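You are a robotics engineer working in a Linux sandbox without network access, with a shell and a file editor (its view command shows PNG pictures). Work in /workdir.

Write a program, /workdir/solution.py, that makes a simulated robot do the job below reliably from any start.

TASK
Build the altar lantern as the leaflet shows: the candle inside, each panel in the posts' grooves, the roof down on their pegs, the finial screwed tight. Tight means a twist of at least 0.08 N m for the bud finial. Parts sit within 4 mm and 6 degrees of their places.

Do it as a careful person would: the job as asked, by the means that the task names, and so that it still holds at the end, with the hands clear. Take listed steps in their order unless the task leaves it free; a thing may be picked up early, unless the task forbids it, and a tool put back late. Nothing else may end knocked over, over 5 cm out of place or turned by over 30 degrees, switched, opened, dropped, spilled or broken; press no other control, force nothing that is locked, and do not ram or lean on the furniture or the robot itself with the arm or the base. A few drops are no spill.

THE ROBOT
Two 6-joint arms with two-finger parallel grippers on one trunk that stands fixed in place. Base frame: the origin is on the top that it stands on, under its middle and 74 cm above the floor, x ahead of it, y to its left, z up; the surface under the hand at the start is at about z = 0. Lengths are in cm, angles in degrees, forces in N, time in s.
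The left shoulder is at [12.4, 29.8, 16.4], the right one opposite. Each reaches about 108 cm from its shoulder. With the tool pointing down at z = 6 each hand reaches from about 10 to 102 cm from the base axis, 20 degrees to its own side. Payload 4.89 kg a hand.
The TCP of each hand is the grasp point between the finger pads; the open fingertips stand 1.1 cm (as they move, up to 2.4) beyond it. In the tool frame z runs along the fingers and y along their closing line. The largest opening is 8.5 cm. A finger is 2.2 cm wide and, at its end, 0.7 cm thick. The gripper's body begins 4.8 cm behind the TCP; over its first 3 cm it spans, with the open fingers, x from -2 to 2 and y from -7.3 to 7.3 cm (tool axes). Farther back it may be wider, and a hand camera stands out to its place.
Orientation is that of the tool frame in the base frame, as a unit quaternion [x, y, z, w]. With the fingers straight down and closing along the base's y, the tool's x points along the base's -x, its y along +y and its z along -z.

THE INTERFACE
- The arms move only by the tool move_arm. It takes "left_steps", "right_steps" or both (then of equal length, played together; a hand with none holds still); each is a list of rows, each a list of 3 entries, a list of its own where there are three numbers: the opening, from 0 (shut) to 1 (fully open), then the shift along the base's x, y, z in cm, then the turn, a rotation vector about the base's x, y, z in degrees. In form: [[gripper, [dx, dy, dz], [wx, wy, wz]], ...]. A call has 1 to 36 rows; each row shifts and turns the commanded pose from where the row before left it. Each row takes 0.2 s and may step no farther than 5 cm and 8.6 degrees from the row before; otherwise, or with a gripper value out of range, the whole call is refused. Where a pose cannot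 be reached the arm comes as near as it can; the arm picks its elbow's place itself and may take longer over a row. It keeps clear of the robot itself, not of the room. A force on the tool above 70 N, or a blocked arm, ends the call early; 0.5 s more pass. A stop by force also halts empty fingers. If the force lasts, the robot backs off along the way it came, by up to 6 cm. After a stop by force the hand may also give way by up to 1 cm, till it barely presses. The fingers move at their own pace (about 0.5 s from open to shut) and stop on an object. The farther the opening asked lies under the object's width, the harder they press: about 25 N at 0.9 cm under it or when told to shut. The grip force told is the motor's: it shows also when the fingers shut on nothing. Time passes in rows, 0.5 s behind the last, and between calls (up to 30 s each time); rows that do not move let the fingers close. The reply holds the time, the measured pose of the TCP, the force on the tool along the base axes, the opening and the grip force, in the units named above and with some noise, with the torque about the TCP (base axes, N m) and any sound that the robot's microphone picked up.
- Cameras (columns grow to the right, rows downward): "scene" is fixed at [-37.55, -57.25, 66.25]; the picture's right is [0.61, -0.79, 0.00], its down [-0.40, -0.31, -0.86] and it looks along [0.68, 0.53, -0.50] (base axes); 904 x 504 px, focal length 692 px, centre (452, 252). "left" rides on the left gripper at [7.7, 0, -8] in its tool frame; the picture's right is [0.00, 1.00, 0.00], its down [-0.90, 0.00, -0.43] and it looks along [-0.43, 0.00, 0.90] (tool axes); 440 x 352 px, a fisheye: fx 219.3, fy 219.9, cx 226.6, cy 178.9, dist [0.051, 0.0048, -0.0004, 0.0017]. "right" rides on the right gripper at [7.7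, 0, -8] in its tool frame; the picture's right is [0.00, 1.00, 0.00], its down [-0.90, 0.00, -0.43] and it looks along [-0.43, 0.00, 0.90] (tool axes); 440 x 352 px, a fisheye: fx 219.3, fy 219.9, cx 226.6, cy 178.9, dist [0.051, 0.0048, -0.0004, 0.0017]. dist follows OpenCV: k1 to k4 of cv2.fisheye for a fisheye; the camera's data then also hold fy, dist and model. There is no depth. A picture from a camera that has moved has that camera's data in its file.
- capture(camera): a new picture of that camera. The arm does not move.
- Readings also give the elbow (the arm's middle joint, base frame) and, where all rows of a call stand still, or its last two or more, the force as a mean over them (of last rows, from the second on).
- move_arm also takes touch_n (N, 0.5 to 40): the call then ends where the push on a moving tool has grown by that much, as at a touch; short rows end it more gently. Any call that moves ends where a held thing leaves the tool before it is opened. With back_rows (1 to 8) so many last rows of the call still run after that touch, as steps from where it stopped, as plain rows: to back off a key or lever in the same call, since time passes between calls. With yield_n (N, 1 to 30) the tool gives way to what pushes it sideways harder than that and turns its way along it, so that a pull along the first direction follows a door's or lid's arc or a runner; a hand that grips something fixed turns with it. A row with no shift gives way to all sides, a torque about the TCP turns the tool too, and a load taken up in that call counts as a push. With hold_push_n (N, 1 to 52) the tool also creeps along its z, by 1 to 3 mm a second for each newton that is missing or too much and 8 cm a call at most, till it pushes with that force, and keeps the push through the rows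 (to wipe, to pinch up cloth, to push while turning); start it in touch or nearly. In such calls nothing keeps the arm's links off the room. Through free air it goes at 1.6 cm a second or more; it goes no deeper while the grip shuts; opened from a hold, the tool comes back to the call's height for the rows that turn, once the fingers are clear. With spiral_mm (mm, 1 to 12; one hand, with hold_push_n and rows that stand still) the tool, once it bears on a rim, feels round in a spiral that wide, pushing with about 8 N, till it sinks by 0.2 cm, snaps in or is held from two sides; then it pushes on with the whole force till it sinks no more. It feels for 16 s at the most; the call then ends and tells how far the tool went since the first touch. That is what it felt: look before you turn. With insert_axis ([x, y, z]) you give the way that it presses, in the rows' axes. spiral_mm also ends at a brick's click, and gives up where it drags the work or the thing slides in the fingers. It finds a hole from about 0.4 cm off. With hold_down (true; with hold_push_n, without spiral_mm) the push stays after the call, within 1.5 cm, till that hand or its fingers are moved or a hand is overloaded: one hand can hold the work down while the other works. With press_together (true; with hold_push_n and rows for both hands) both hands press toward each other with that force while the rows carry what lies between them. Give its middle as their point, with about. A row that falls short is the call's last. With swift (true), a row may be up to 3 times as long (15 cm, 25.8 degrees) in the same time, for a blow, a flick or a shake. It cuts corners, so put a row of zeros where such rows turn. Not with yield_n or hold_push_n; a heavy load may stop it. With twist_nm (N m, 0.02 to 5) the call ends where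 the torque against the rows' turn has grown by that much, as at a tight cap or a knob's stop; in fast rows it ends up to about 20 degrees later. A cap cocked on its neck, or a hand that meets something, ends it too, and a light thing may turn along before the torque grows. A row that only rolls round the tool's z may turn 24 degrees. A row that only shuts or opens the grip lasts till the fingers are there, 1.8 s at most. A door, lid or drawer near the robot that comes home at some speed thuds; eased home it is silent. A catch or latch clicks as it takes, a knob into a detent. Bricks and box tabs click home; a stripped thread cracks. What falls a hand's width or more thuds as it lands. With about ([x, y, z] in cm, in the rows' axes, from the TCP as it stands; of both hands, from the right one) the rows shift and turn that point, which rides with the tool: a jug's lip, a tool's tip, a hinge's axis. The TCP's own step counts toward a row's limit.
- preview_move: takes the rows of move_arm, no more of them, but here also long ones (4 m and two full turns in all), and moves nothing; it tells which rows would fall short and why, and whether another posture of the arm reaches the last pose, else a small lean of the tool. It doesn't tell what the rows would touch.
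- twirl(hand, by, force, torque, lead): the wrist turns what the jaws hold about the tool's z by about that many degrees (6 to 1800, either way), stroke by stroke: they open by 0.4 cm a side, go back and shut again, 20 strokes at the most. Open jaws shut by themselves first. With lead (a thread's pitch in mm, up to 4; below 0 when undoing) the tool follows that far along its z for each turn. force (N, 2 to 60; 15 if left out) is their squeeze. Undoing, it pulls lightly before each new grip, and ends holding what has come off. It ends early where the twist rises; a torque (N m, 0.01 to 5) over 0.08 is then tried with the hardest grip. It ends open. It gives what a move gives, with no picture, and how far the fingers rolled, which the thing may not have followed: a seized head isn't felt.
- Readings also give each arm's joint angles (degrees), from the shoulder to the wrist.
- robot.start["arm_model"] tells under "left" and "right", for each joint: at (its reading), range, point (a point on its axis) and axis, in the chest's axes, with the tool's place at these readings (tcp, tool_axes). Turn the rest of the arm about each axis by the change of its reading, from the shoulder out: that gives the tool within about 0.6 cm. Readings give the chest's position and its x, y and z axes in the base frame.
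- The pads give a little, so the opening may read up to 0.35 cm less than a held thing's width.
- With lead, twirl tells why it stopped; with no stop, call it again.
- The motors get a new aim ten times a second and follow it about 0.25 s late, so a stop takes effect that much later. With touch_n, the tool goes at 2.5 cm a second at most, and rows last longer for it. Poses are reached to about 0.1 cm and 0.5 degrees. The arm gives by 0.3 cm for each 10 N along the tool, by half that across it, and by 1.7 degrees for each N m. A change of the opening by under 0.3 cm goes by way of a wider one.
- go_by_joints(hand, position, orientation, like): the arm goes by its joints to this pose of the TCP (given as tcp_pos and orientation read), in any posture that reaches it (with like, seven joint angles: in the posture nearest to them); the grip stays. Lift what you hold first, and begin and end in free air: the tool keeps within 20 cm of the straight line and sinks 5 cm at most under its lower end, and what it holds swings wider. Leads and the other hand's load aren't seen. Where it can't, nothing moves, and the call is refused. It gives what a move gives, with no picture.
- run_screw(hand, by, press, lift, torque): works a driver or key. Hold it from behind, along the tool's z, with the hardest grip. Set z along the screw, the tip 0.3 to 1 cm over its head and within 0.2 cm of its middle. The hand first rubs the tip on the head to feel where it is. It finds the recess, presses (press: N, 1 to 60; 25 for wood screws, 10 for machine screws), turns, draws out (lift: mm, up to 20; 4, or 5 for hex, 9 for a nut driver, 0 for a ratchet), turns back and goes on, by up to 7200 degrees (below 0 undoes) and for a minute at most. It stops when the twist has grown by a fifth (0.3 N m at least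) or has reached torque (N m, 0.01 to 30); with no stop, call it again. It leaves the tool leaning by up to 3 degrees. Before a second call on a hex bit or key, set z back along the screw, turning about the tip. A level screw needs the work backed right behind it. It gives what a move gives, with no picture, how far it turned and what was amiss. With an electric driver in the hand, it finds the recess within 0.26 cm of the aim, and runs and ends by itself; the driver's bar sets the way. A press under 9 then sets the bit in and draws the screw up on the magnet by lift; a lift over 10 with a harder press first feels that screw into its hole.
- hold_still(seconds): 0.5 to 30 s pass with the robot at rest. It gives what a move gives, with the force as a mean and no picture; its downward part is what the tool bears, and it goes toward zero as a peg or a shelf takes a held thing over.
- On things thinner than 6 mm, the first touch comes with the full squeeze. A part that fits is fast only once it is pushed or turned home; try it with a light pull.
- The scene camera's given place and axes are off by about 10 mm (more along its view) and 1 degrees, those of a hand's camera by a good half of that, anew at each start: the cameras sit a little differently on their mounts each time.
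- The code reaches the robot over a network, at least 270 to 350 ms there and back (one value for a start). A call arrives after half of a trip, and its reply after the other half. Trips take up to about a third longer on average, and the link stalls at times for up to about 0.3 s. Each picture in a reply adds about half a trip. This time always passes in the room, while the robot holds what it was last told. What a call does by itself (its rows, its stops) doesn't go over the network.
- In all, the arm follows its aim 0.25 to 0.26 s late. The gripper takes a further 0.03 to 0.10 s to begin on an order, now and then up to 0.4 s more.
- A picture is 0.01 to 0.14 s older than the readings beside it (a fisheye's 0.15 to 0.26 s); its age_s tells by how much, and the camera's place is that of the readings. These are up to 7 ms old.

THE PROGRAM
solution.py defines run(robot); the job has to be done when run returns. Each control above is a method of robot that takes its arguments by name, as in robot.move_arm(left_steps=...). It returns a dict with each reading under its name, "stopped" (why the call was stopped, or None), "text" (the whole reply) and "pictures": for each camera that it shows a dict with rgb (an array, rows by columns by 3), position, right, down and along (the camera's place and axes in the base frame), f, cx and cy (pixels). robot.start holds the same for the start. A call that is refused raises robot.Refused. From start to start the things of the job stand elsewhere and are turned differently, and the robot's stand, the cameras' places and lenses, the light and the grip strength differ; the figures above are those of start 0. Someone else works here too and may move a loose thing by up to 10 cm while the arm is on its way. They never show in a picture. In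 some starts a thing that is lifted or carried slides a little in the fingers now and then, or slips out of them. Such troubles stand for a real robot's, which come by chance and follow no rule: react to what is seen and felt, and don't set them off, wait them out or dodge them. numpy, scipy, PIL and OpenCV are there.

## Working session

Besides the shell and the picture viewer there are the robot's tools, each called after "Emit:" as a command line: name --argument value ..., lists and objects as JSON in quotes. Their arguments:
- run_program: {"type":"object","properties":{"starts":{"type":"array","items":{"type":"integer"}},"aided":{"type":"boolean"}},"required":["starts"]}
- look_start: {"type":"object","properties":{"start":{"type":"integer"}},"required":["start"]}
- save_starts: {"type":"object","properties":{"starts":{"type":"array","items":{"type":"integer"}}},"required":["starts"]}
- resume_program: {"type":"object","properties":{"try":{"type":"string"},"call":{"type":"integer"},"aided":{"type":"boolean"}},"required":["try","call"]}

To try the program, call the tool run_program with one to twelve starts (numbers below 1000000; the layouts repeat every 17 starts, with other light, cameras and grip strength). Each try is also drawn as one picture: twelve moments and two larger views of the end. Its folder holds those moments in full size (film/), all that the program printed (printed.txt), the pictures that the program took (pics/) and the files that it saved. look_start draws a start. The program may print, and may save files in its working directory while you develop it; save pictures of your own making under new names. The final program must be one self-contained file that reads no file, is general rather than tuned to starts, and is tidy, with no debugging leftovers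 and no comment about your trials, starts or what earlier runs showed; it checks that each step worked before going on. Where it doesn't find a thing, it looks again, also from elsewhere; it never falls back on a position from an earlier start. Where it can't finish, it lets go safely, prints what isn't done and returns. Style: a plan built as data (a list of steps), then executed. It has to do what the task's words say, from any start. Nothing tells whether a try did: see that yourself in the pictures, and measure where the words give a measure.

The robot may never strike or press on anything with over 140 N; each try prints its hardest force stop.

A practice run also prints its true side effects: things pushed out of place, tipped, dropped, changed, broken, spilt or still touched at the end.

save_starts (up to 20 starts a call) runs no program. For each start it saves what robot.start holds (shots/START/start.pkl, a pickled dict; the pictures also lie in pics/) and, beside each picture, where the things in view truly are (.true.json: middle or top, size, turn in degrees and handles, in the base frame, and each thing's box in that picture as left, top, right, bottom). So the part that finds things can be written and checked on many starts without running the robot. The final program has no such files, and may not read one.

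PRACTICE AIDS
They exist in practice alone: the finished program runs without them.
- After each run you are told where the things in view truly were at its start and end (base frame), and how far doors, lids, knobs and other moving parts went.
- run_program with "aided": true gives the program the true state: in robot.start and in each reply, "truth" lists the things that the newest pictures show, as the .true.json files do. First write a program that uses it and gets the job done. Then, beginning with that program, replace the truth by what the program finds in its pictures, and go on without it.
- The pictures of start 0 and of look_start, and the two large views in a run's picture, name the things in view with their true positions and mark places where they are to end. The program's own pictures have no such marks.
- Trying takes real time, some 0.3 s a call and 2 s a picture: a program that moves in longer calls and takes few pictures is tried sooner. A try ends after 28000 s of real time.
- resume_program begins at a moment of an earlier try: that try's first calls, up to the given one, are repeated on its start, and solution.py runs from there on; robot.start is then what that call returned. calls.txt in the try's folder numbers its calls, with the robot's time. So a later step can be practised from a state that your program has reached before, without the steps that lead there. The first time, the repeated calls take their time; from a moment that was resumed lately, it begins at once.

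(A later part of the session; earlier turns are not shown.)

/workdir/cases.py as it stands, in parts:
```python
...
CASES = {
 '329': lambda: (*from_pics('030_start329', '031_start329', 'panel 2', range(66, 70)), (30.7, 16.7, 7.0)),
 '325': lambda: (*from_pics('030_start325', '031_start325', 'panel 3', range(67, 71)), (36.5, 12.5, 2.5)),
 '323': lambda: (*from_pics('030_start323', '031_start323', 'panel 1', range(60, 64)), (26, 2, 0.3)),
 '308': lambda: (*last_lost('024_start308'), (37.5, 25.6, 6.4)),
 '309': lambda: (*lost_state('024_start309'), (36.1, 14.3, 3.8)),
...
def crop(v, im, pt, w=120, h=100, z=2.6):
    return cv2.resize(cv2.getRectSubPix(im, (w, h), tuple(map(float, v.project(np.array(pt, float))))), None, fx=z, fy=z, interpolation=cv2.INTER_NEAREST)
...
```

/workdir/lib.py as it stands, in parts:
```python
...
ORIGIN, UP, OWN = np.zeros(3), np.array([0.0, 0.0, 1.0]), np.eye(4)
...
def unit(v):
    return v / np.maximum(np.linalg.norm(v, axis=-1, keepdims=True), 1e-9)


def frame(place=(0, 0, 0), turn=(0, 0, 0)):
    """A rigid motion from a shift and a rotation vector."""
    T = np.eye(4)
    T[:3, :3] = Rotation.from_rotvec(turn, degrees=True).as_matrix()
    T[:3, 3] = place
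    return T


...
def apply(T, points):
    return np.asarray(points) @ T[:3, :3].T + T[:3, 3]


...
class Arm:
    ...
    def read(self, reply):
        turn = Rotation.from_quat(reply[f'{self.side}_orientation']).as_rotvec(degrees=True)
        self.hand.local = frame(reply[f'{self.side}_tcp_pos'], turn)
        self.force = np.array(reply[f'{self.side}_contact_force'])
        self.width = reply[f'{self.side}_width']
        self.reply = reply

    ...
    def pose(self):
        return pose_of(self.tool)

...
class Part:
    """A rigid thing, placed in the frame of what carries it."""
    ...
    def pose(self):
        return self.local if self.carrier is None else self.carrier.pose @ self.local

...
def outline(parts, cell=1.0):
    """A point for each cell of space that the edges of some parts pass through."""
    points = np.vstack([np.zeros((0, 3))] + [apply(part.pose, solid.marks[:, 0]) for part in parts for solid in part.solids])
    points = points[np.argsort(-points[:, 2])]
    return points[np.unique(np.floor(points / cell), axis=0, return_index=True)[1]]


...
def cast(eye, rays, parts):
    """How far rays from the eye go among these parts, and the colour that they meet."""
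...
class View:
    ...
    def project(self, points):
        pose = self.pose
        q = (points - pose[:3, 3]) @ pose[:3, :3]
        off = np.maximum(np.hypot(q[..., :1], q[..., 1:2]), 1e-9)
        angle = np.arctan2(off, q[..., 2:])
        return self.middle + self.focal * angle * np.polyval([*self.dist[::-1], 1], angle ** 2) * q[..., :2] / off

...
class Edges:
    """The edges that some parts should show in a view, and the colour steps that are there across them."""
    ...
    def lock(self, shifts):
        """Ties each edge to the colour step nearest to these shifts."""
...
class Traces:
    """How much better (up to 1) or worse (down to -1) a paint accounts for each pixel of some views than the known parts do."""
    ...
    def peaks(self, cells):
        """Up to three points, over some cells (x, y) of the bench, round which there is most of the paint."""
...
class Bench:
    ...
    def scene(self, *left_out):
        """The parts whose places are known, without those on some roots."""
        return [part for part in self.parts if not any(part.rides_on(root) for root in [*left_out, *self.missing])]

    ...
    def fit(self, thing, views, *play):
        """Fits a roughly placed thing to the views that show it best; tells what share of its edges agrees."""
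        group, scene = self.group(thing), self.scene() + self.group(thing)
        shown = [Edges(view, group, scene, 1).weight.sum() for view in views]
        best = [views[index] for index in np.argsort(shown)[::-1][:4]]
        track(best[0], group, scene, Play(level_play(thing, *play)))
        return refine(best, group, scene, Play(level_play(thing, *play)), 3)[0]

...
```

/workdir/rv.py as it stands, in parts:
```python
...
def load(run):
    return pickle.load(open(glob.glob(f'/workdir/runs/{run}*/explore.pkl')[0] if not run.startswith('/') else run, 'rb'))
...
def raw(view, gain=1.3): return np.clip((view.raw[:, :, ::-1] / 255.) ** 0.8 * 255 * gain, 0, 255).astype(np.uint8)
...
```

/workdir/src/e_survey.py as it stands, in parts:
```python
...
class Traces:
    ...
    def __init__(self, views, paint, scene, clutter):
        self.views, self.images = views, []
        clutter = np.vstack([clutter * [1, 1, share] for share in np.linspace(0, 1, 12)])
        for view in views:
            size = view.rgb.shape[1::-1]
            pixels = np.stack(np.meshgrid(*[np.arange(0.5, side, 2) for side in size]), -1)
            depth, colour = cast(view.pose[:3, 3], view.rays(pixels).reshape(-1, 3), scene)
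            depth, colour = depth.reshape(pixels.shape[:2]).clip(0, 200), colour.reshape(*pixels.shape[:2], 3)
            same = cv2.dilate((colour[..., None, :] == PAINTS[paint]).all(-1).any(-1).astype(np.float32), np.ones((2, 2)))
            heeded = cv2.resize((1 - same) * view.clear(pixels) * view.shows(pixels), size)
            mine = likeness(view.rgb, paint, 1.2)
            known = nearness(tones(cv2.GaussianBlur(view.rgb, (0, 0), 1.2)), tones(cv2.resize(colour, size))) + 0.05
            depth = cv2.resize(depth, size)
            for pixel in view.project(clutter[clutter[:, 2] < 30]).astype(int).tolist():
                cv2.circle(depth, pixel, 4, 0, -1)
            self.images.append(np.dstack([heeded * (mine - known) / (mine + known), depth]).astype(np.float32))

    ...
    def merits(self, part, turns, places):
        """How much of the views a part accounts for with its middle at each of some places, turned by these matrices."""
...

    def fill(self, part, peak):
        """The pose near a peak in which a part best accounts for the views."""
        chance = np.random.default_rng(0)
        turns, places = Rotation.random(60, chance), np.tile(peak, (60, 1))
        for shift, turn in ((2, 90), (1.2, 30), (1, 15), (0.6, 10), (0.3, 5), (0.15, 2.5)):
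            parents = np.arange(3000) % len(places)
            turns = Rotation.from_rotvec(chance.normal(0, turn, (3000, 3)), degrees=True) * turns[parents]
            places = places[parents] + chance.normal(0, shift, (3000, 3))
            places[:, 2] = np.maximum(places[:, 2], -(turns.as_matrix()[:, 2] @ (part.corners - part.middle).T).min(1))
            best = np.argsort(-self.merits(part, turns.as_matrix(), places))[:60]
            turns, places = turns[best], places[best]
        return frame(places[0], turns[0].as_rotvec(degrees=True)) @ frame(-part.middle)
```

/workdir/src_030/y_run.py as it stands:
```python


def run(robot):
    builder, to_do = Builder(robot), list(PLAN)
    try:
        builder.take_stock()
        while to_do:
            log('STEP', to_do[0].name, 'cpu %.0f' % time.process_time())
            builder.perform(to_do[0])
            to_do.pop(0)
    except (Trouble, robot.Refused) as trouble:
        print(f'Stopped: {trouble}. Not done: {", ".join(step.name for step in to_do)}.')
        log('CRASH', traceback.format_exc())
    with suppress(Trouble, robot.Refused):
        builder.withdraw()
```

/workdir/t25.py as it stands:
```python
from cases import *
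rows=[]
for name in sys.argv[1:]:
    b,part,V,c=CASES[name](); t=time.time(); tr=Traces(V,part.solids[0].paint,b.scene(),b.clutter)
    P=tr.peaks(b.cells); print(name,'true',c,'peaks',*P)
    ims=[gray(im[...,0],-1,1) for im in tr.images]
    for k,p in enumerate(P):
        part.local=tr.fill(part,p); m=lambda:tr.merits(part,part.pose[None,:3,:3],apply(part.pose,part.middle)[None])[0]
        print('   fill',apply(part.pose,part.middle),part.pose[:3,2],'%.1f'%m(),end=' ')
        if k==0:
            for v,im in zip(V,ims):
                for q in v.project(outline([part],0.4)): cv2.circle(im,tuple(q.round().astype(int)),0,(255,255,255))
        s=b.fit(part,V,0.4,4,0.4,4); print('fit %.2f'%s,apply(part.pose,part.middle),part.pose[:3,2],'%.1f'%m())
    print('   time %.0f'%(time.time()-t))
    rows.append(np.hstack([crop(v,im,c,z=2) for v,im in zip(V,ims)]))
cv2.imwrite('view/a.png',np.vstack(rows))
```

View /workdir/view/a.png

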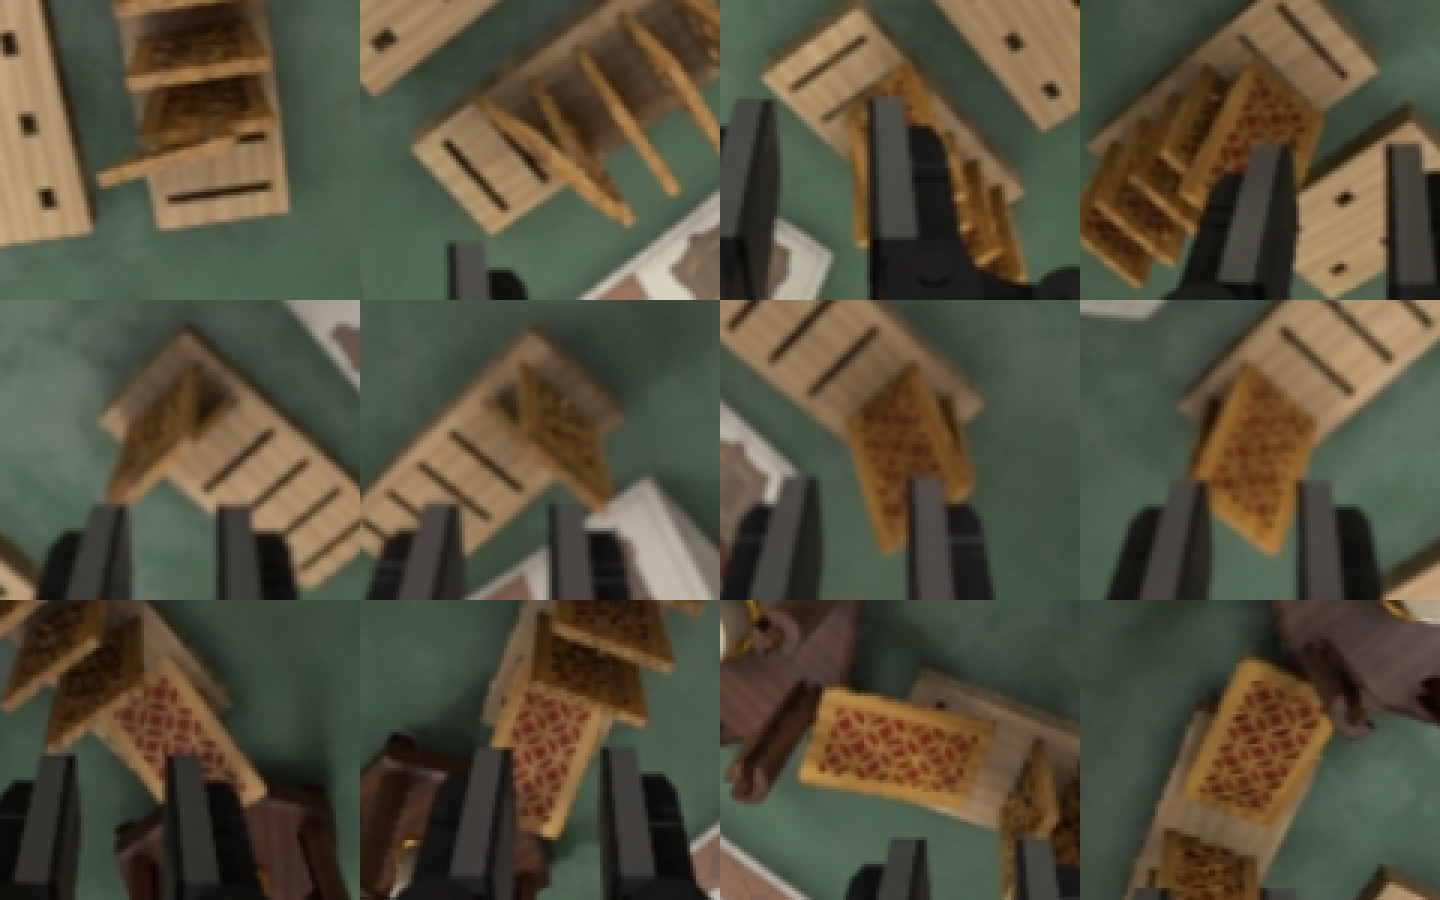

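```bash
cd /workdir; export OMP_NUM_THREADS=1; python3 - <<'E'
s=open('src/e_survey.py').read()
old=s[s.index('    def fill(self, part, peak):'):]
new='''    def fill(self, part, peak):
        """The pose near a peak in which a part, resting on the bench or on the known parts, best accounts for the views."""
        span, eye = np.arange(-12, 12.1, 0.2), peak * [1, 1, 0] + 2000 * UP
        rays = unit(np.stack(np.meshgrid(span, span, -eye[2]), -1).reshape(-1, 3))
        ground = (eye[2] + rays[:, 2] * cast(eye, rays, self.scene)[0]).reshape(len(span), -1).astype(np.float32)
        ground = cv2.erode(ground, np.ones((2, 2)))
        body = outline([Part(part.kind, OWN)], 0.6) - part.middle
        chance = np.random.default_rng(0)
        turns, places = Rotation.random(60, chance), np.tile(peak, (60, 1))
        for shift, turn in ((2, 90), (1.2, 30), (1, 15), (0.6, 10), (0.3, 5), (0.15, 2.5)):
            parents = np.arange(3000) % len(places)
            turns = Rotation.from_rotvec(chance.normal(0, turn, (3000, 3)), degrees=True) * turns[parents]
            places = places[parents] + chance.normal(0, shift, (3000, 3))
            points = np.einsum('nij,mj->nmi', turns.as_matrix(), body)
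            cells = ((points[..., :2] + places[:, None, :2] - peak[:2] - span[0]) / 0.2).astype(np.float32)
            places[:, 2] = (cv2.remap(ground, cells, None, cv2.INTER_NEAREST) - points[..., 2]).max(1)
            best = np.argsort(-self.merits(part, turns.as_matrix(), places))[:60]
            turns, places = turns[best], places[best]
        return frame(places[0], turns[0].as_rotvec(degrees=True)) @ frame(-part.middle)
'''
s=s.replace(old,new).replace("self.views, self.images = views, []\n        clutter","self.views, self.scene, self.images = views, scene, []\n        clutter")
open('src/e_survey.py','w').write(s)
E
sed -i "s/'307': .*/'307': lambda: (*lost_state('023_start307'), (40.2, 2, 0.9)),/; s/'p306': .*/'p306': lambda: (*lost_state('023_start306'), (31.3, 7.3, 1.4)),/" cases.py
./build.sh src/y_run.py src/z_dev.py; python3 t25.py 329 308 309 325 323 307 306 p306 p304
```

```text
329 true (30.7, 16.7, 7.0) peaks [31.37 15.53  3.38] [20.53 -5.17  5.08] [ -8.   -17.67   4.5 ]
   fill [30.79 16.44  7.04] [0.02 0.31 0.95] 23.9 fit 0.73 [30.61 16.45  6.32] [-0.03  0.28  0.96] 22.2
   fill [19.83 -6.85  4.88] [ 0.59 -0.8  -0.14] 9.3 fit 0.19 [18.82 -7.42  5.07] [ 0.48 -0.86 -0.18] -6.8
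   fill [-12.68 -20.27   2.84] [-0.25  0.97  0.02] 26.4 fit 0.60 [-12.67 -21.2    2.92] [-0.21  0.98 -0.07] 19.2
   time 7
308 true (37.5, 25.6, 6.4) peaks [38.   24.98  3.53] [37.45 -7.96  1.64] [ 32.86 -15.04   1.66]
   fill [37.32 25.84  6.91] [-0.04  0.43  0.9 ] 31.6 fit 0.83 [37.49 25.58  6.4 ] [-0.02  0.34  0.94] 34.2
   fill [36.79 -6.19  4.89] [-0.23 -0.48 -0.85] -1.2 fit 0.24 [36.25 -5.85  5.57] [-0.09 -0.42 -0.9 ] -5.4
   fill [ 32.69 -16.83   7.36] [-0.09  0.85  0.51] 2.0 fit 0.49 [ 32.89 -16.2    7.25] [-0.08  0.86  0.5 ] -0.3
   time 7
309 true (36.1, 14.3, 3.8) peaks [37.34 13.15  2.81] [-1.   -9.19  7.  ] [36.52 11.42 10.  ]
   fill [35.87 15.36  3.27] [-0.34  0.93 -0.15] 116.3 fit 0.90 [36.2  14.27  3.77] [-0.38  0.88 -0.29] 113.7
   fill [ -8.42 -10.79   3.58] [-0.76  0.21  0.61] 30.0 fit 0.56 [ -8.8  -10.99   4.27] [-0.78 -0.02  0.63] 24.0
   fill [35.82 15.36  3.28] [-0.35  0.92 -0.15] 116.1 fit 0.90 [36.2  14.27  3.77] [-0.38  0.88 -0.29] 113.7
   time 6
325 true (36.5, 12.5, 2.5) peaks [37.07 15.24  3.96] [35.28  8.3   1.61] [ 28.8 -15.    1.5]
   fill [36.68 13.58  2.61] [0.04 1.   0.01] 119.3 fit 0.82 [36.49 12.27  2.6 ] [ 0.03  1.   -0.  ] 118.2
   fill [36.6  13.59  2.6 ] [0.04 1.   0.02] 119.6 fit 0.82 [36.49 12.27  2.61] [ 0.04  1.   -0.  ] 118.2
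   fill [ 29.69 -24.08  10.17] [-0.37  0.25  0.89] 2.1 fit 0.34 [ 29.35 -24.16  10.34] [-0.39  0.31  0.87] 0.9
   time 5
323 true (26, 2, 0.3) peaks [25.93  1.09  1.55] [13.  -9.   4.5] [32. -4.  3.]
   fill [25.46  0.71  0.38] [-0.46 -0.89 -0.  ] 174.4 fit 0.99 [25.45  0.68  0.26] [-0.48 -0.88  0.01] 172.1
   fill [21.47 -4.22  7.94] [0.35 0.61 0.71] 9.2 fit 0.23 [21.58 -4.17  7.85] [0.25 0.57 0.78] 5.8
   fill [25.44  0.81  0.32] [-0.46 -0.89 -0.01] 173.8 fit 0.99 [25.45  0.68  0.26] [-0.48 -0.88  0.01] 172.1
   time 6
307 true (40.2, 2, 0.9) peaks [39.54  5.14  1.25] [-9.05 -9.11  2.92] [-11.18 -46.72   1.4 ]
   fill [40.23  2.27  0.98] [-0.13  0.99  0.01] 97.4 fit 0.77 [40.16  1.96  0.94] [-0.17  0.98  0.01] 94.0
   fill [-11.05  -6.66   5.86] [-0.42  0.16  0.89] 26.1 fit 0.13 [-10.98  -5.99   5.51] [-0.42  0.07  0.91] 14.0
   fill [ -9.42 -44.88   3.35] [-0.43  0.77 -0.46] 49.2 fit 0.20 [ -8.84 -44.71   2.75] [-0.38  0.77 -0.51] 7.8
   time 7
306 true (24.4, 0.7, 0.3) peaks [25.01  1.99  1.55] [15.17 -7.1   4.94] [32. -4.  3.]
   fill [24.49  0.76  0.44] [-0.51 -0.86  0.03] 167.6 fit 0.99 [24.42  0.73  0.26] [-0.5  -0.86  0.01] 168.4
   fill [15.22 -8.84  4.72] [0.18 0.96 0.23] 13.2 fit 0.32 [14.02 -8.62  4.8 ] [0.12 0.97 0.21] -2.1
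   fill [24.33  0.71  0.41] [-0.52 -0.85  0.01] 167.8 fit 0.99 [24.42  0.73  0.26] [-0.5  -0.86  0.01] 168.4
   time 5
p306 true (31.3, 7.3, 1.4) peaks [32.01  9.03  2.47] [15.52 -7.56  4.5 ] [29.65  2.68  0.5 ]
   fill [31.17  7.25  1.31] [0.61 0.77 0.18] 159.8 fit 1.00 [31.34  7.33  1.38] [0.6  0.79 0.15] 155.5
   fill [15.29 -8.87  4.06] [0.35 0.93 0.11] 16.4 fit 0.31 [15.48 -9.2   4.04] [0.37 0.9  0.25] 8.1
   fill [31.18  7.22  1.38] [0.59 0.79 0.18] 159.7 fit 1.00 [31.34  7.33  1.38] [0.6  0.79 0.15] 155.5
   time 6
p304 true (3.2, 5.9, 1.0) peaks [6.18 6.33 1.19] [-11.   -12.31   0.5 ] [-10.89 -25.83   0.61]
   fill [4.15 5.9  1.31] [ 0.99  0.11 -0.06] 69.5 fit 0.63 [4.01 6.   1.04] [ 0.99  0.14 -0.05] 61.6
   fill [-8.45 -2.32  5.64] [0.45 0.29 0.85] 2.2 fit 0.28 [-9.07 -2.57  5.97] [0.47 0.25 0.85] -13.4
   fill [-13.39 -25.9    1.07] [0.82 0.57 0.02] 20.4 fit 0.19 [-13.58 -26.28   1.08] [0.78 0.61 0.1 ] 15.9
   time 9
```

```bash
cd /workdir; export OMP_NUM_THREADS=1; python3 - <<'E'
from cases import *
for run in ('024_start308','024_start309','023_start304'):
    O=load(run)
    for o in O[-12:][::4]:
        print(run,[ {k:v for k,v in t.items() if k not in('box','handles')} for t in (o['truth'] or []) if 'panel' in t['name'] and 'rack' not in t['name']][:7])
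E
```

```text
024_start308 [{'name': 'pierced panel', 'centre': [37.5, 27.3, 5.4], 'size': [5.8, 0.5, 10.0], 'yaw': 1.0, 'tilt': 3, 'foot_top_z': [0.4, 10.4]}, {'name': 'pierced panel', 'centre': [37.5, 25.6, 6.4], 'size': [5.8, 0.5, 10.0], 'yaw': 1.0, 'tilt': 20, 'foot_top_z': [1.6, 11.2]}, {'name': 'pierced panel', 'centre': [14.2, 5.6, 8.2], 'size': [5.8, 0.5, 10.0], 'yaw': 88.0, 'tilt': 0, 'foot_top_z': [3.2, 13.2]}, {'name': 'pierced panel', 'centre': [17.3, 10.4, 8.2], 'size': [5.8, 0.5, 10.0], 'yaw': -153.0, 'tilt': 0, 'foot_top_z': [3.2, 13.2]}, {'name': 'pierced panel', 'centre': [23.0, 10.1, 8.2], 'size': [5.8, 0.5, 10.0], 'yaw': -33.0, 'tilt': 0, 'foot_top_z': [3.2, 13.2]}, {'name': 'pierced panel', 'centre': [25.6, 5.1, 8.2], 'size': [5.8, 0.5, 10.0], 'yaw': -93.0, 'tilt': 0, 'foot_top_z': [3.2, 13.2]}]
024_start308 [{'name': 'pierced panel', 'centre': [37.5, 27.3, 5.4], 'size': [5.8, 0.5, 10.0], 'yaw': 1.0, 'tilt': 3, 'foot_top_z': [0.4, 10.4]}, {'name': 'pierced panel', 'centre': [37.5, 25.6, 6.4], 'size': [5.8, 0.5, 10.0], 'yaw': 1.0, 'tilt': 20, 'foot_top_z': [1.6, 11.2]}, {'name': 'pierced panel', 'centre': [14.2, 5.6, 8.2], 'size': [5.8, 0.5, 10.0], 'yaw': 88.0, 'tilt': 0, 'foot_top_z': [3.2, 13.2]}, {'name': 'pierced panel', 'centre': [17.3, 10.4, 8.2], 'size': [5.8, 0.5, 10.0], 'yaw': -153.0, 'tilt': 0, 'foot_top_z': [3.2, 13.2]}, {'name': 'pierced panel', 'centre': [23.0, 10.1, 8.2], 'size': [5.8, 0.5, 10.0], 'yaw': -33.0, 'tilt': 0, 'foot_top_z': [3.2, 13.2]}, {'name': 'pierced panel', 'centre': [25.6, 5.1, 8.2], 'size': [5.8, 0.5, 10.0], 'yaw': -93.0, 'tilt': 0, 'foot_top_z': [3.2, 13.2]}]
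024_start308 [{'name': 'pierced panel', 'centre': [37.5, 27.3, 5.4], 'size': [5.8, 0.5, 10.0], 'yaw': 1.0, 'tilt': 3, 'foot_top_z': [0.4, 10.4]}, {'name': 'pierced panel', 'centre': [37.5, 25.6, 6.4], 'size': [5.8, 0.5, 10.0], 'yaw': 1.0, 'tilt': 20, 'foot_top_z': [1.6, 11.2]}, {'name': 'pierced panel', 'centre': [14.2, 5.6, 8.2], 'size': [5.8, 0.5, 10.0], 'yaw': 88.0, 'tilt': 0, 'foot_top_z': [3.2, 13.2]}, {'name': 'pierced panel', 'centre': [17.3, 10.4, 8.2], 'size': [5.8, 0.5, 10.0], 'yaw': -153.0, 'tilt': 0, 'foot_top_z': [3.2, 13.2]}, {'name': 'pierced panel', 'centre': [23.0, 10.1, 8.2], 'size': [5.8, 0.5, 10.0], 'yaw': -33.0, 'tilt': 0, 'foot_top_z': [3.2, 13.2]}, {'name': 'pierced panel', 'centre': [25.6, 5.1, 8.2], 'size': [5.8, 0.5, 10.0], 'yaw': -93.0, 'tilt': 0, 'foot_top_z': [3.2, 13.2]}]
024_start309 [{'name': 'pierced panel', 'centre': [29.6, 29.4, 5.4], 'size': [5.8, 0.5, 10.0], 'yaw': 23.0, 'tilt': 0, 'foot_top_z': [0.4, 10.4]}, {'name': 'pierced panel', 'centre': [30.8, 26.6, 5.4], 'size': [5.8, 0.5, 10.0], 'yaw': 23.0, 'tilt': 0, 'foot_top_z': [0.4, 10.4]}, {'name': 'pierced panel', 'centre': [32.0, 23.9, 5.4], 'size': [5.8, 0.5, 10.0], 'yaw': 23.0, 'tilt': 0, 'foot_top_z': [0.4, 10.4]}, {'name': 'pierced panel', 'centre': [33.2, 21.1, 5.4], 'size': [5.8, 0.5, 10.0], 'yaw': 23.0, 'tilt': 0, 'foot_top_z': [0.4, 10.4]}, {'name': 'pierced panel', 'centre': [34.4, 18.4, 5.4], 'size': [5.8, 0.5, 10.0], 'yaw': 23.0, 'tilt': 0, 'foot_top_z': [0.4, 10.4]}, {'name': 'pierced panel', 'centre': [35.5, 15.6, 8.4], 'size': [5.8, 0.5, 10.0], 'yaw': 23.0, 'tilt': 0, 'foot_top_z': [3.4, 13.4]}]
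024_start309 [{'name': 'pierced panel', 'centre': [29.6, 29.4, 5.4], 'size': [5.8, 0.5, 10.0], 'yaw': 23.0, 'tilt': 0, 'foot_top_z': [0.4, 10.4]}, {'name': 'pierced panel', 'centre': [30.8, 26.6, 5.4], 'size': [5.8, 0.5, 10.0], 'yaw': 23.0, 'tilt': 0, 'foot_top_z': [0.4, 10.4]}, {'name': 'pierced panel', 'centre': [32.0, 23.9, 5.4], 'size': [5.8, 0.5, 10.0], 'yaw': 23.0, 'tilt': 0, 'foot_top_z': [0.4, 10.4]}, {'name': 'pierced panel', 'centre': [33.2, 21.1, 5.4], 'size': [5.8, 0.5, 10.0], 'yaw': 23.0, 'tilt': 0, 'foot_top_z': [0.4, 10.4]}, {'name': 'pierced panel', 'centre': [36.1, 14.3, 3.8], 'size': [5.8, 0.5, 10.0], 'yaw': 23.0, 'tilt': 72, 'foot_top_z': [2.0, 5.6]}, {'name': 'pierced panel', 'centre': [42.9, 1.9, 8.2], 'size': [5.8, 0.5, 10.0], 'yaw': 89.0, 'tilt': 0, 'foot_top_z': [3.2, 13.2]}]
024_start309 [{'name': 'pierced panel', 'centre': [29.6, 29.4, 5.4], 'size': [5.8, 0.5, 10.0], 'yaw': 23.0, 'tilt': 0, 'foot_top_z': [0.4, 10.4]}, {'name': 'pierced panel', 'centre': [30.8, 26.6, 5.4], 'size': [5.8, 0.5, 10.0], 'yaw': 23.0, 'tilt': 0, 'foot_top_z': [0.4, 10.4]}, {'name': 'pierced panel', 'centre': [32.0, 23.9, 5.4], 'size': [5.8, 0.5, 10.0], 'yaw': 23.0, 'tilt': 0, 'foot_top_z': [0.4, 10.4]}, {'name': 'pierced panel', 'centre': [33.2, 21.1, 5.4], 'size': [5.8, 0.5, 10.0], 'yaw': 23.0, 'tilt': 0, 'foot_top_z': [0.4, 10.4]}, {'name': 'pierced panel', 'centre': [36.1, 14.3, 3.8], 'size': [5.8, 0.5, 10.0], 'yaw': 23.0, 'tilt': 72, 'foot_top_z': [2.0, 5.6]}, {'name': 'pierced panel', 'centre': [42.9, 1.9, 8.2], 'size': [5.8, 0.5, 10.0], 'yaw': 89.0, 'tilt': 0, 'foot_top_z': [3.2, 13.2]}]
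023_start304 [{'name': 'pierced panel', 'centre': [34.1, 15.2, 5.4], 'size': [5.8, 0.5, 10.0], 'yaw': -8.0, 'tilt': 0, 'foot_top_z': [0.4, 10.4]}, {'name': 'pierced panel', 'centre': [33.6, 12.2, 5.4], 'size': [5.8, 0.5, 10.0], 'yaw': -8.0, 'tilt': 0, 'foot_top_z': [0.4, 10.4]}, {'name': 'pierced panel', 'centre': [33.2, 9.3, 5.4], 'size': [5.8, 0.5, 10.0], 'yaw': -8.0, 'tilt': 0, 'foot_top_z': [0.4, 10.4]}, {'name': 'pierced panel', 'centre': [32.7, 6.3, 5.4], 'size': [5.8, 0.5, 10.0], 'yaw': -8.0, 'tilt': 0, 'foot_top_z': [0.4, 10.4]}, {'name': 'pierced panel', 'centre': [32.3, 3.3, 5.4], 'size': [5.8, 0.5, 10.0], 'yaw': -8.0, 'tilt': 0, 'foot_top_z': [0.4, 10.4]}, {'name': 'pierced panel', 'centre': [31.9, 0.4, 5.4], 'size': [5.8, 0.5, 10.0], 'yaw': -8.0, 'tilt': 0, 'foot_top_z': [0.4, 10.4]}]
023_start304 [{'name': 'pierced panel', 'centre': [34.1, 15.2, 5.4], 'size': [5.8, 0.5, 10.0], 'yaw': -8.0, 'tilt': 0, 'foot_top_z': [0.4, 10.4]}, {'name': 'pierced panel', 'centre': [33.6, 12.2, 5.4], 'size': [5.8, 0.5, 10.0], 'yaw': -8.0, 'tilt': 0, 'foot_top_z': [0.4, 10.4]}, {'name': 'pierced panel', 'centre': [33.2, 9.3, 5.4], 'size': [5.8, 0.5, 10.0], 'yaw': -8.0, 'tilt': 0, 'foot_top_z': [0.4, 10.4]}, {'name': 'pierced panel', 'centre': [32.7, 6.3, 5.4], 'size': [5.8, 0.5, 10.0], 'yaw': -8.0, 'tilt': 0, 'foot_top_z': [0.4, 10.4]}, {'name': 'pierced panel', 'centre': [32.3, 3.3, 5.4], 'size': [5.8, 0.5, 10.0], 'yaw': -8.0, 'tilt': 0, 'foot_top_z': [0.4, 10.4]}, {'name': 'pierced panel', 'centre': [31.9, 0.4, 5.4], 'size': [5.8, 0.5, 10.0], 'yaw': -8.0, 'tilt': 0, 'foot_top_z': [0.4, 10.4]}]
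023_start304 [{'name': 'pierced panel', 'centre': [34.1, 15.2, 5.4], 'size': [5.8, 0.5, 10.0], 'yaw': -8.0, 'tilt': 0, 'foot_top_z': [0.4, 10.4]}, {'name': 'pierced panel', 'centre': [33.6, 12.2, 5.4], 'size': [5.8, 0.5, 10.0], 'yaw': -8.0, 'tilt': 0, 'foot_top_z': [0.4, 10.4]}, {'name': 'pierced panel', 'centre': [33.2, 9.3, 5.4], 'size': [5.8, 0.5, 10.0], 'yaw': -8.0, 'tilt': 0, 'foot_top_z': [0.4, 10.4]}, {'name': 'pierced panel', 'centre': [32.7, 6.3, 5.4], 'size': [5.8, 0.5, 10.0], 'yaw': -8.0, 'tilt': 0, 'foot_top_z': [0.4, 10.4]}, {'name': 'pierced panel', 'centre': [32.3, 3.3, 5.4], 'size': [5.8, 0.5, 10.0], 'yaw': -8.0, 'tilt': 0, 'foot_top_z': [0.4, 10.4]}, {'name': 'pierced panel', 'centre': [31.9, 0.4, 5.4], 'size': [5.8, 0.5, 10.0], 'yaw': -8.0, 'tilt': 0, 'foot_top_z': [0.4, 10.4]}]
```

```bash
cd /workdir; export OMP_NUM_THREADS=1; cat > t27.py <<'E'
from cases import *
rows=[]
def draw(b,part,V,c,z=3.4):
    ims=[]
    for v in V:
        ctr=v.project(np.array(c,float)); w,h=100,90
        im=crop(v,np.ascontiguousarray(v.raw[:,:,::-1]),c,w,h,z)
        e=Edges(v,[part],b.scene()+[part],5); e.lock(np.zeros(len(e.weight)))
        for p,f,t in zip(e.pixels,e.found,e.trust):
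            q=((p-ctr+[(w-1)/2,(h-1)/2]+0.5)*z).astype(int); cv2.circle(im,tuple(q),1,(0,255,0) if abs(f)<1.2 and t>0.05 else (255,0,255),-1)
        ims.append(im)
    return np.hstack(ims)
for name in sys.argv[1:]:
    b,part,V,c=CASES[name](); tr=Traces(V,part.solids[0].paint,b.scene(),b.clutter)
    part.local=tr.fill(part,tr.peaks(b.cells)[0]); rows.append(draw(b,part,V,c)); f=part.local
    for play in ((0.4,4,0.4,4),(0.2,3,0.2,3)):
        part.local=f; s=b.fit(part,V,*play); print(name,play,'fit %.2f'%s,apply(part.pose,part.middle),part.pose[:3,2],part.pose[:3,0]); rows.append(draw(b,part,V,c))
cv2.imwrite('view/a.png',np.vstack(rows))
E
python3 t27.py 329; grep -n "panel" runs/030_start329/*.txt | tail -12
```

```text
329 (0.4, 4, 0.4, 4) fit 0.73 [30.61 16.45  6.32] [-0.03  0.28  0.96] [-1.   -0.03 -0.03]
329 (0.2, 3, 0.2, 3) fit 0.71 [30.6  16.48  6.46] [-0.03  0.29  0.96] [-1.   -0.02 -0.02]
runs/030_start329/printed.txt:1:panel 2: it slipped out of the fingers
runs/030_start329/printed.txt:2:panel 2: the panel is not to be found
runs/030_start329/printed.txt:3:panel 2: the panel is not to be found
runs/030_start329/printed.txt:4:panel 2: the panel is not to be found
runs/030_start329/printed.txt:5:panel 2: the panel is not to be found
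runs/030_start329/printed.txt:6:Stopped: panel 2 failed 5 times. Not done: panel 2, panel 3, panel 4, panel 5, panel 6, roof, finial on its stud, finial tight.
```

View /workdir/view/a.png

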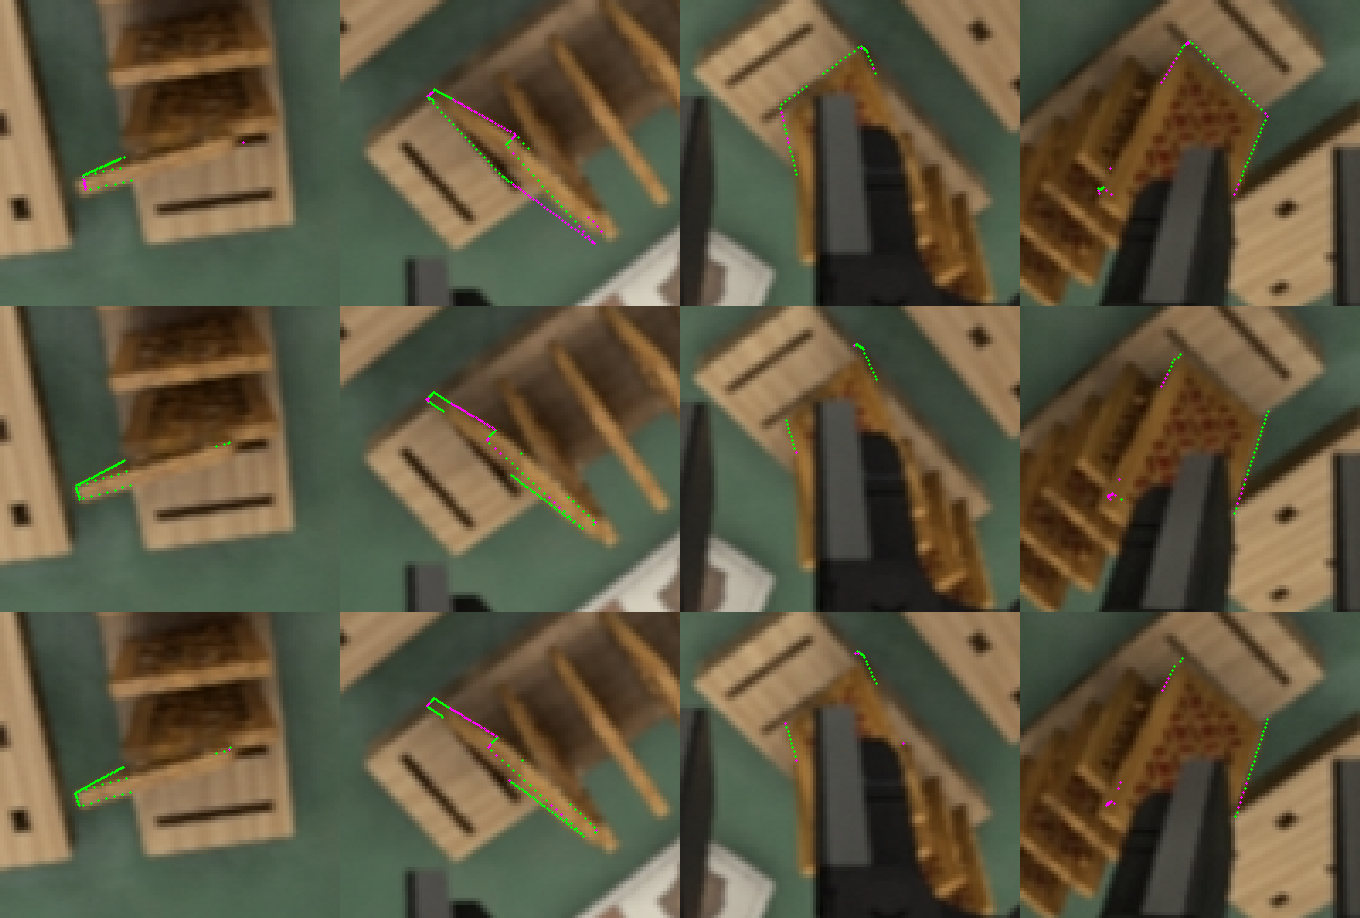

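```bash
cd /workdir; for r in 030_start329 030_start325 030_start323 030_start327 030_start330; do echo == $r; grep -n -B2 -i "left the tool" runs/$r/calls.txt | cut -c1-260 | head -5; done; head -c 600 runs/030_start329/calls.txt; grep -l "left the tool" runs/*/log.txt | head -30
```

```text
== 030_start329
== 030_start325
== 030_start323
== 030_start327
== 030_start330
1 1.8 s move_arm
2 6.5 s move_arm
3 6.9 s capture
4 11.1 s move_arm
5 11.5 s capture
6 15.6 s move_arm
7 15.9 s capture
8 20.2 s move_arm
9 20.6 s capture
10 22.4 s move_arm
11 27.9 s move_arm
12 28.3 s capture
13 32.6 s move_arm
14 33.0 s capture
15 37.3 s move_arm
16 37.7 s capture
17 42.0 s move_arm
18 42.4 s capture
19 54.6 s move_arm
20 60.3 s move_arm
21 60.8 s preview_move
22 68.5 s move_arm
23 68.8 s capture
24 69.5 s preview_move
25 73.3 s move_arm
26 73.7 s capture
27 74.4 s preview_move
28 82.4 s move_arm
29 85.7 s move_arm
30 86.1 s capture
31 86.8 s preview_move
32 90.8 s move_armruns/014_start157/log.txt
runs/016_start242/log.txt
runs/020_start50/log.txt
runs/022_start300/log.txt
runs/025_start310/log.txt
```

```bash
cd /workdir; for f in $(grep -l "left the tool" runs/*/log.txt); do echo == $f; grep -B5 "left the tool" $f | cut -c1-200 | grep -E "^\s+\[|travel"; done | head -80
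```

```text
== runs/014_start157/log.txt
   [29] r 2r  pose=[ 22.83 -26.58   5.08  89.96   0.22] miss=[-2.36  0.48 88.31] F=[0.4 0.6 0.1] w=4.6 g=0.0  ["right hand out of reach, approached as far as the arm can: row 1 (row 1: the arm would m
   [30] r 2r  pose=[ 22.83 -26.58   5.08  89.96   0.22] miss=[ -2.83   0.59 104.64] F=[-0.1  0.7  0.3] w=4.6 g=0.1  ["right hand out of reach, approached as far as the arm can: row 1 (row 1: the arm w
   [31] r 2r  pose=[ 22.82 -26.6    5.14  89.96   0.22] miss=[ -2.93   0.39 105.24] F=[-0.4  0.   2.2] w=1.95 g=2.5  
   [33] r 6r  pose=[ 22.86 -26.59   6.64  89.97   0.22] miss=[-2.59  0.57 20.22] F=[0.2 0.1 0.3] w=1.79 g=0.0 stopped in row 3 (right hand): the held thing left the tool; the commanded pose is now the
== runs/016_start242/log.txt
   [443] l 2r  pose=[39.17 28.84  9.61 -0.52  0.08] miss=[ 0.69  0.53 -0.07] F=[ 0.6 -0.2 -0.4] w=1.67 g=0.1  
   [444] l 2r  pose=[39.19 28.84  9.72 -0.52  0.08] miss=[0.89 0.53 1.03] F=[ 0.9 -0.4  1.7] w=0.5 g=37.1  
   [447] l 7r  pose=[39.17 28.81 12.66 -0.52  0.08] miss=[0.68 0.22 0.42] F=[0.3 0.2 0. ] w=0.5 g=36.8  
   [449] l 8r  pose=[39.19 28.75 24.04 -0.52  0.31] miss=[  0.88  -0.38 -15.78] F=[ 0.3  0.6 -0.8] w=0.0 g=32.3 stopped in row 8 (left hand): the held thing left the tool; the commanded pose is now th
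== runs/020_start50/log.txt
   [718] r 3r {'touch_n': 6} pose=[31.39 12.39 23.64 41.69 -0.13] miss=[-0.09  0.11 -0.44] F=[-0.7  0.6 -0.2] w=0.32 g=26.7  
   [720] r 3r {'touch_n': 6} pose=[31.39 12.33 23.15 41.69 -0.13] miss=[-0.12 -0.56 -0.94] F=[0.1 0.7 0. ] w=0.31 g=26.5  
   [721] r 2r {'touch_n': 6} pose=[31.36 12.43 22.84 41.69 -0.13] miss=[-0.46 -0.11 -0.14] F=[-1.2 -0.3 -0.1] w=0.31 g=26.5  
   [724] r 12r {'touch_n': 4} pose=[31.3  12.39 21.44 41.69 -0.13] miss=[-1.06 -0.51 -0.84] F=[ 0.4  0.7 -0.3] w=0.31 g=26.8  
   [727] r 28r {'touch_n': 5} pose=[31.45 12.35 18.48 41.69 -0.13] miss=[ 0.44 -0.91 66.36] F=[0.7 1.  0.3] w=0.0 g=26.0 stopped in row 10 (right hand): the held thing left the tool; the commanded pos
== runs/022_start300/log.txt
   [492] l 2r  pose=[18.62 21.43 11.98 11.59 -0.01  0.11] miss=[-0.29 -0.2  -0.73] F=[ 0.1 -0.7  0.2] w=2.02 g=29.0  
   [493] l 2r  pose=[18.62 21.43 11.98 11.59 -0.13  0.1 ] miss=[-0.29 -0.2  -0.73] F=[0.7 0.4 0. ] w=3.35 g=0.0  
   [495] l 5r  pose=[18.62 21.4  14.16 11.59 -0.13  0.1 ] miss=[-0.29 -0.5  -0.93] F=[ 1.7 -0.7 -1.1] w=3.35 g=0.0  
   [496] l 2r  pose=[18.62 21.4  14.16 11.59 -0.01  0.11] miss=[-0.29 -0.5  -0.93] F=[-0.7 -0.7  0.3] w=1.99 g=28.4  
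   [499] l 7r  pose=[18.57 21.5  17.07 11.59 -0.13  0.1 ] miss=[-0.79  0.5  -1.83] F=[-0.4 -0.2  0.5] w=0.94 g=0.1 stopped in row 7 (left hand): the held thing left the tool; the commanded pose is now
== runs/025_start310/log.txt
   [876] l 2r  pose=[ 39.63 -23.66   5.97 -55.54  -0.05   0.15] miss=[0.35 0.95 0.11] F=[-0.6 -0.2  0.7] w=3.39 g=43.5  
   [879] l 7r  pose=[ 39.67 -23.66   8.96 -55.54  -0.05   0.15] miss=[0.75 0.95 0.01] F=[ 0.2 -0.5 -4.2] w=3.39 g=43.6  
travel left [ 37.85  -1.18  23.4  -29.69  -0.01   0.05] room 2.5
   [882] l 14r  pose=[ 39.57 -22.37  25.07 -54.1    0.11   0.46] miss=[  17.16 -211.85   16.7 ] F=[-0.3 -1.1 -0.6] w=2.19 g=0.0 stopped in row 7 (left hand): the held thing left the tool; the commande
```

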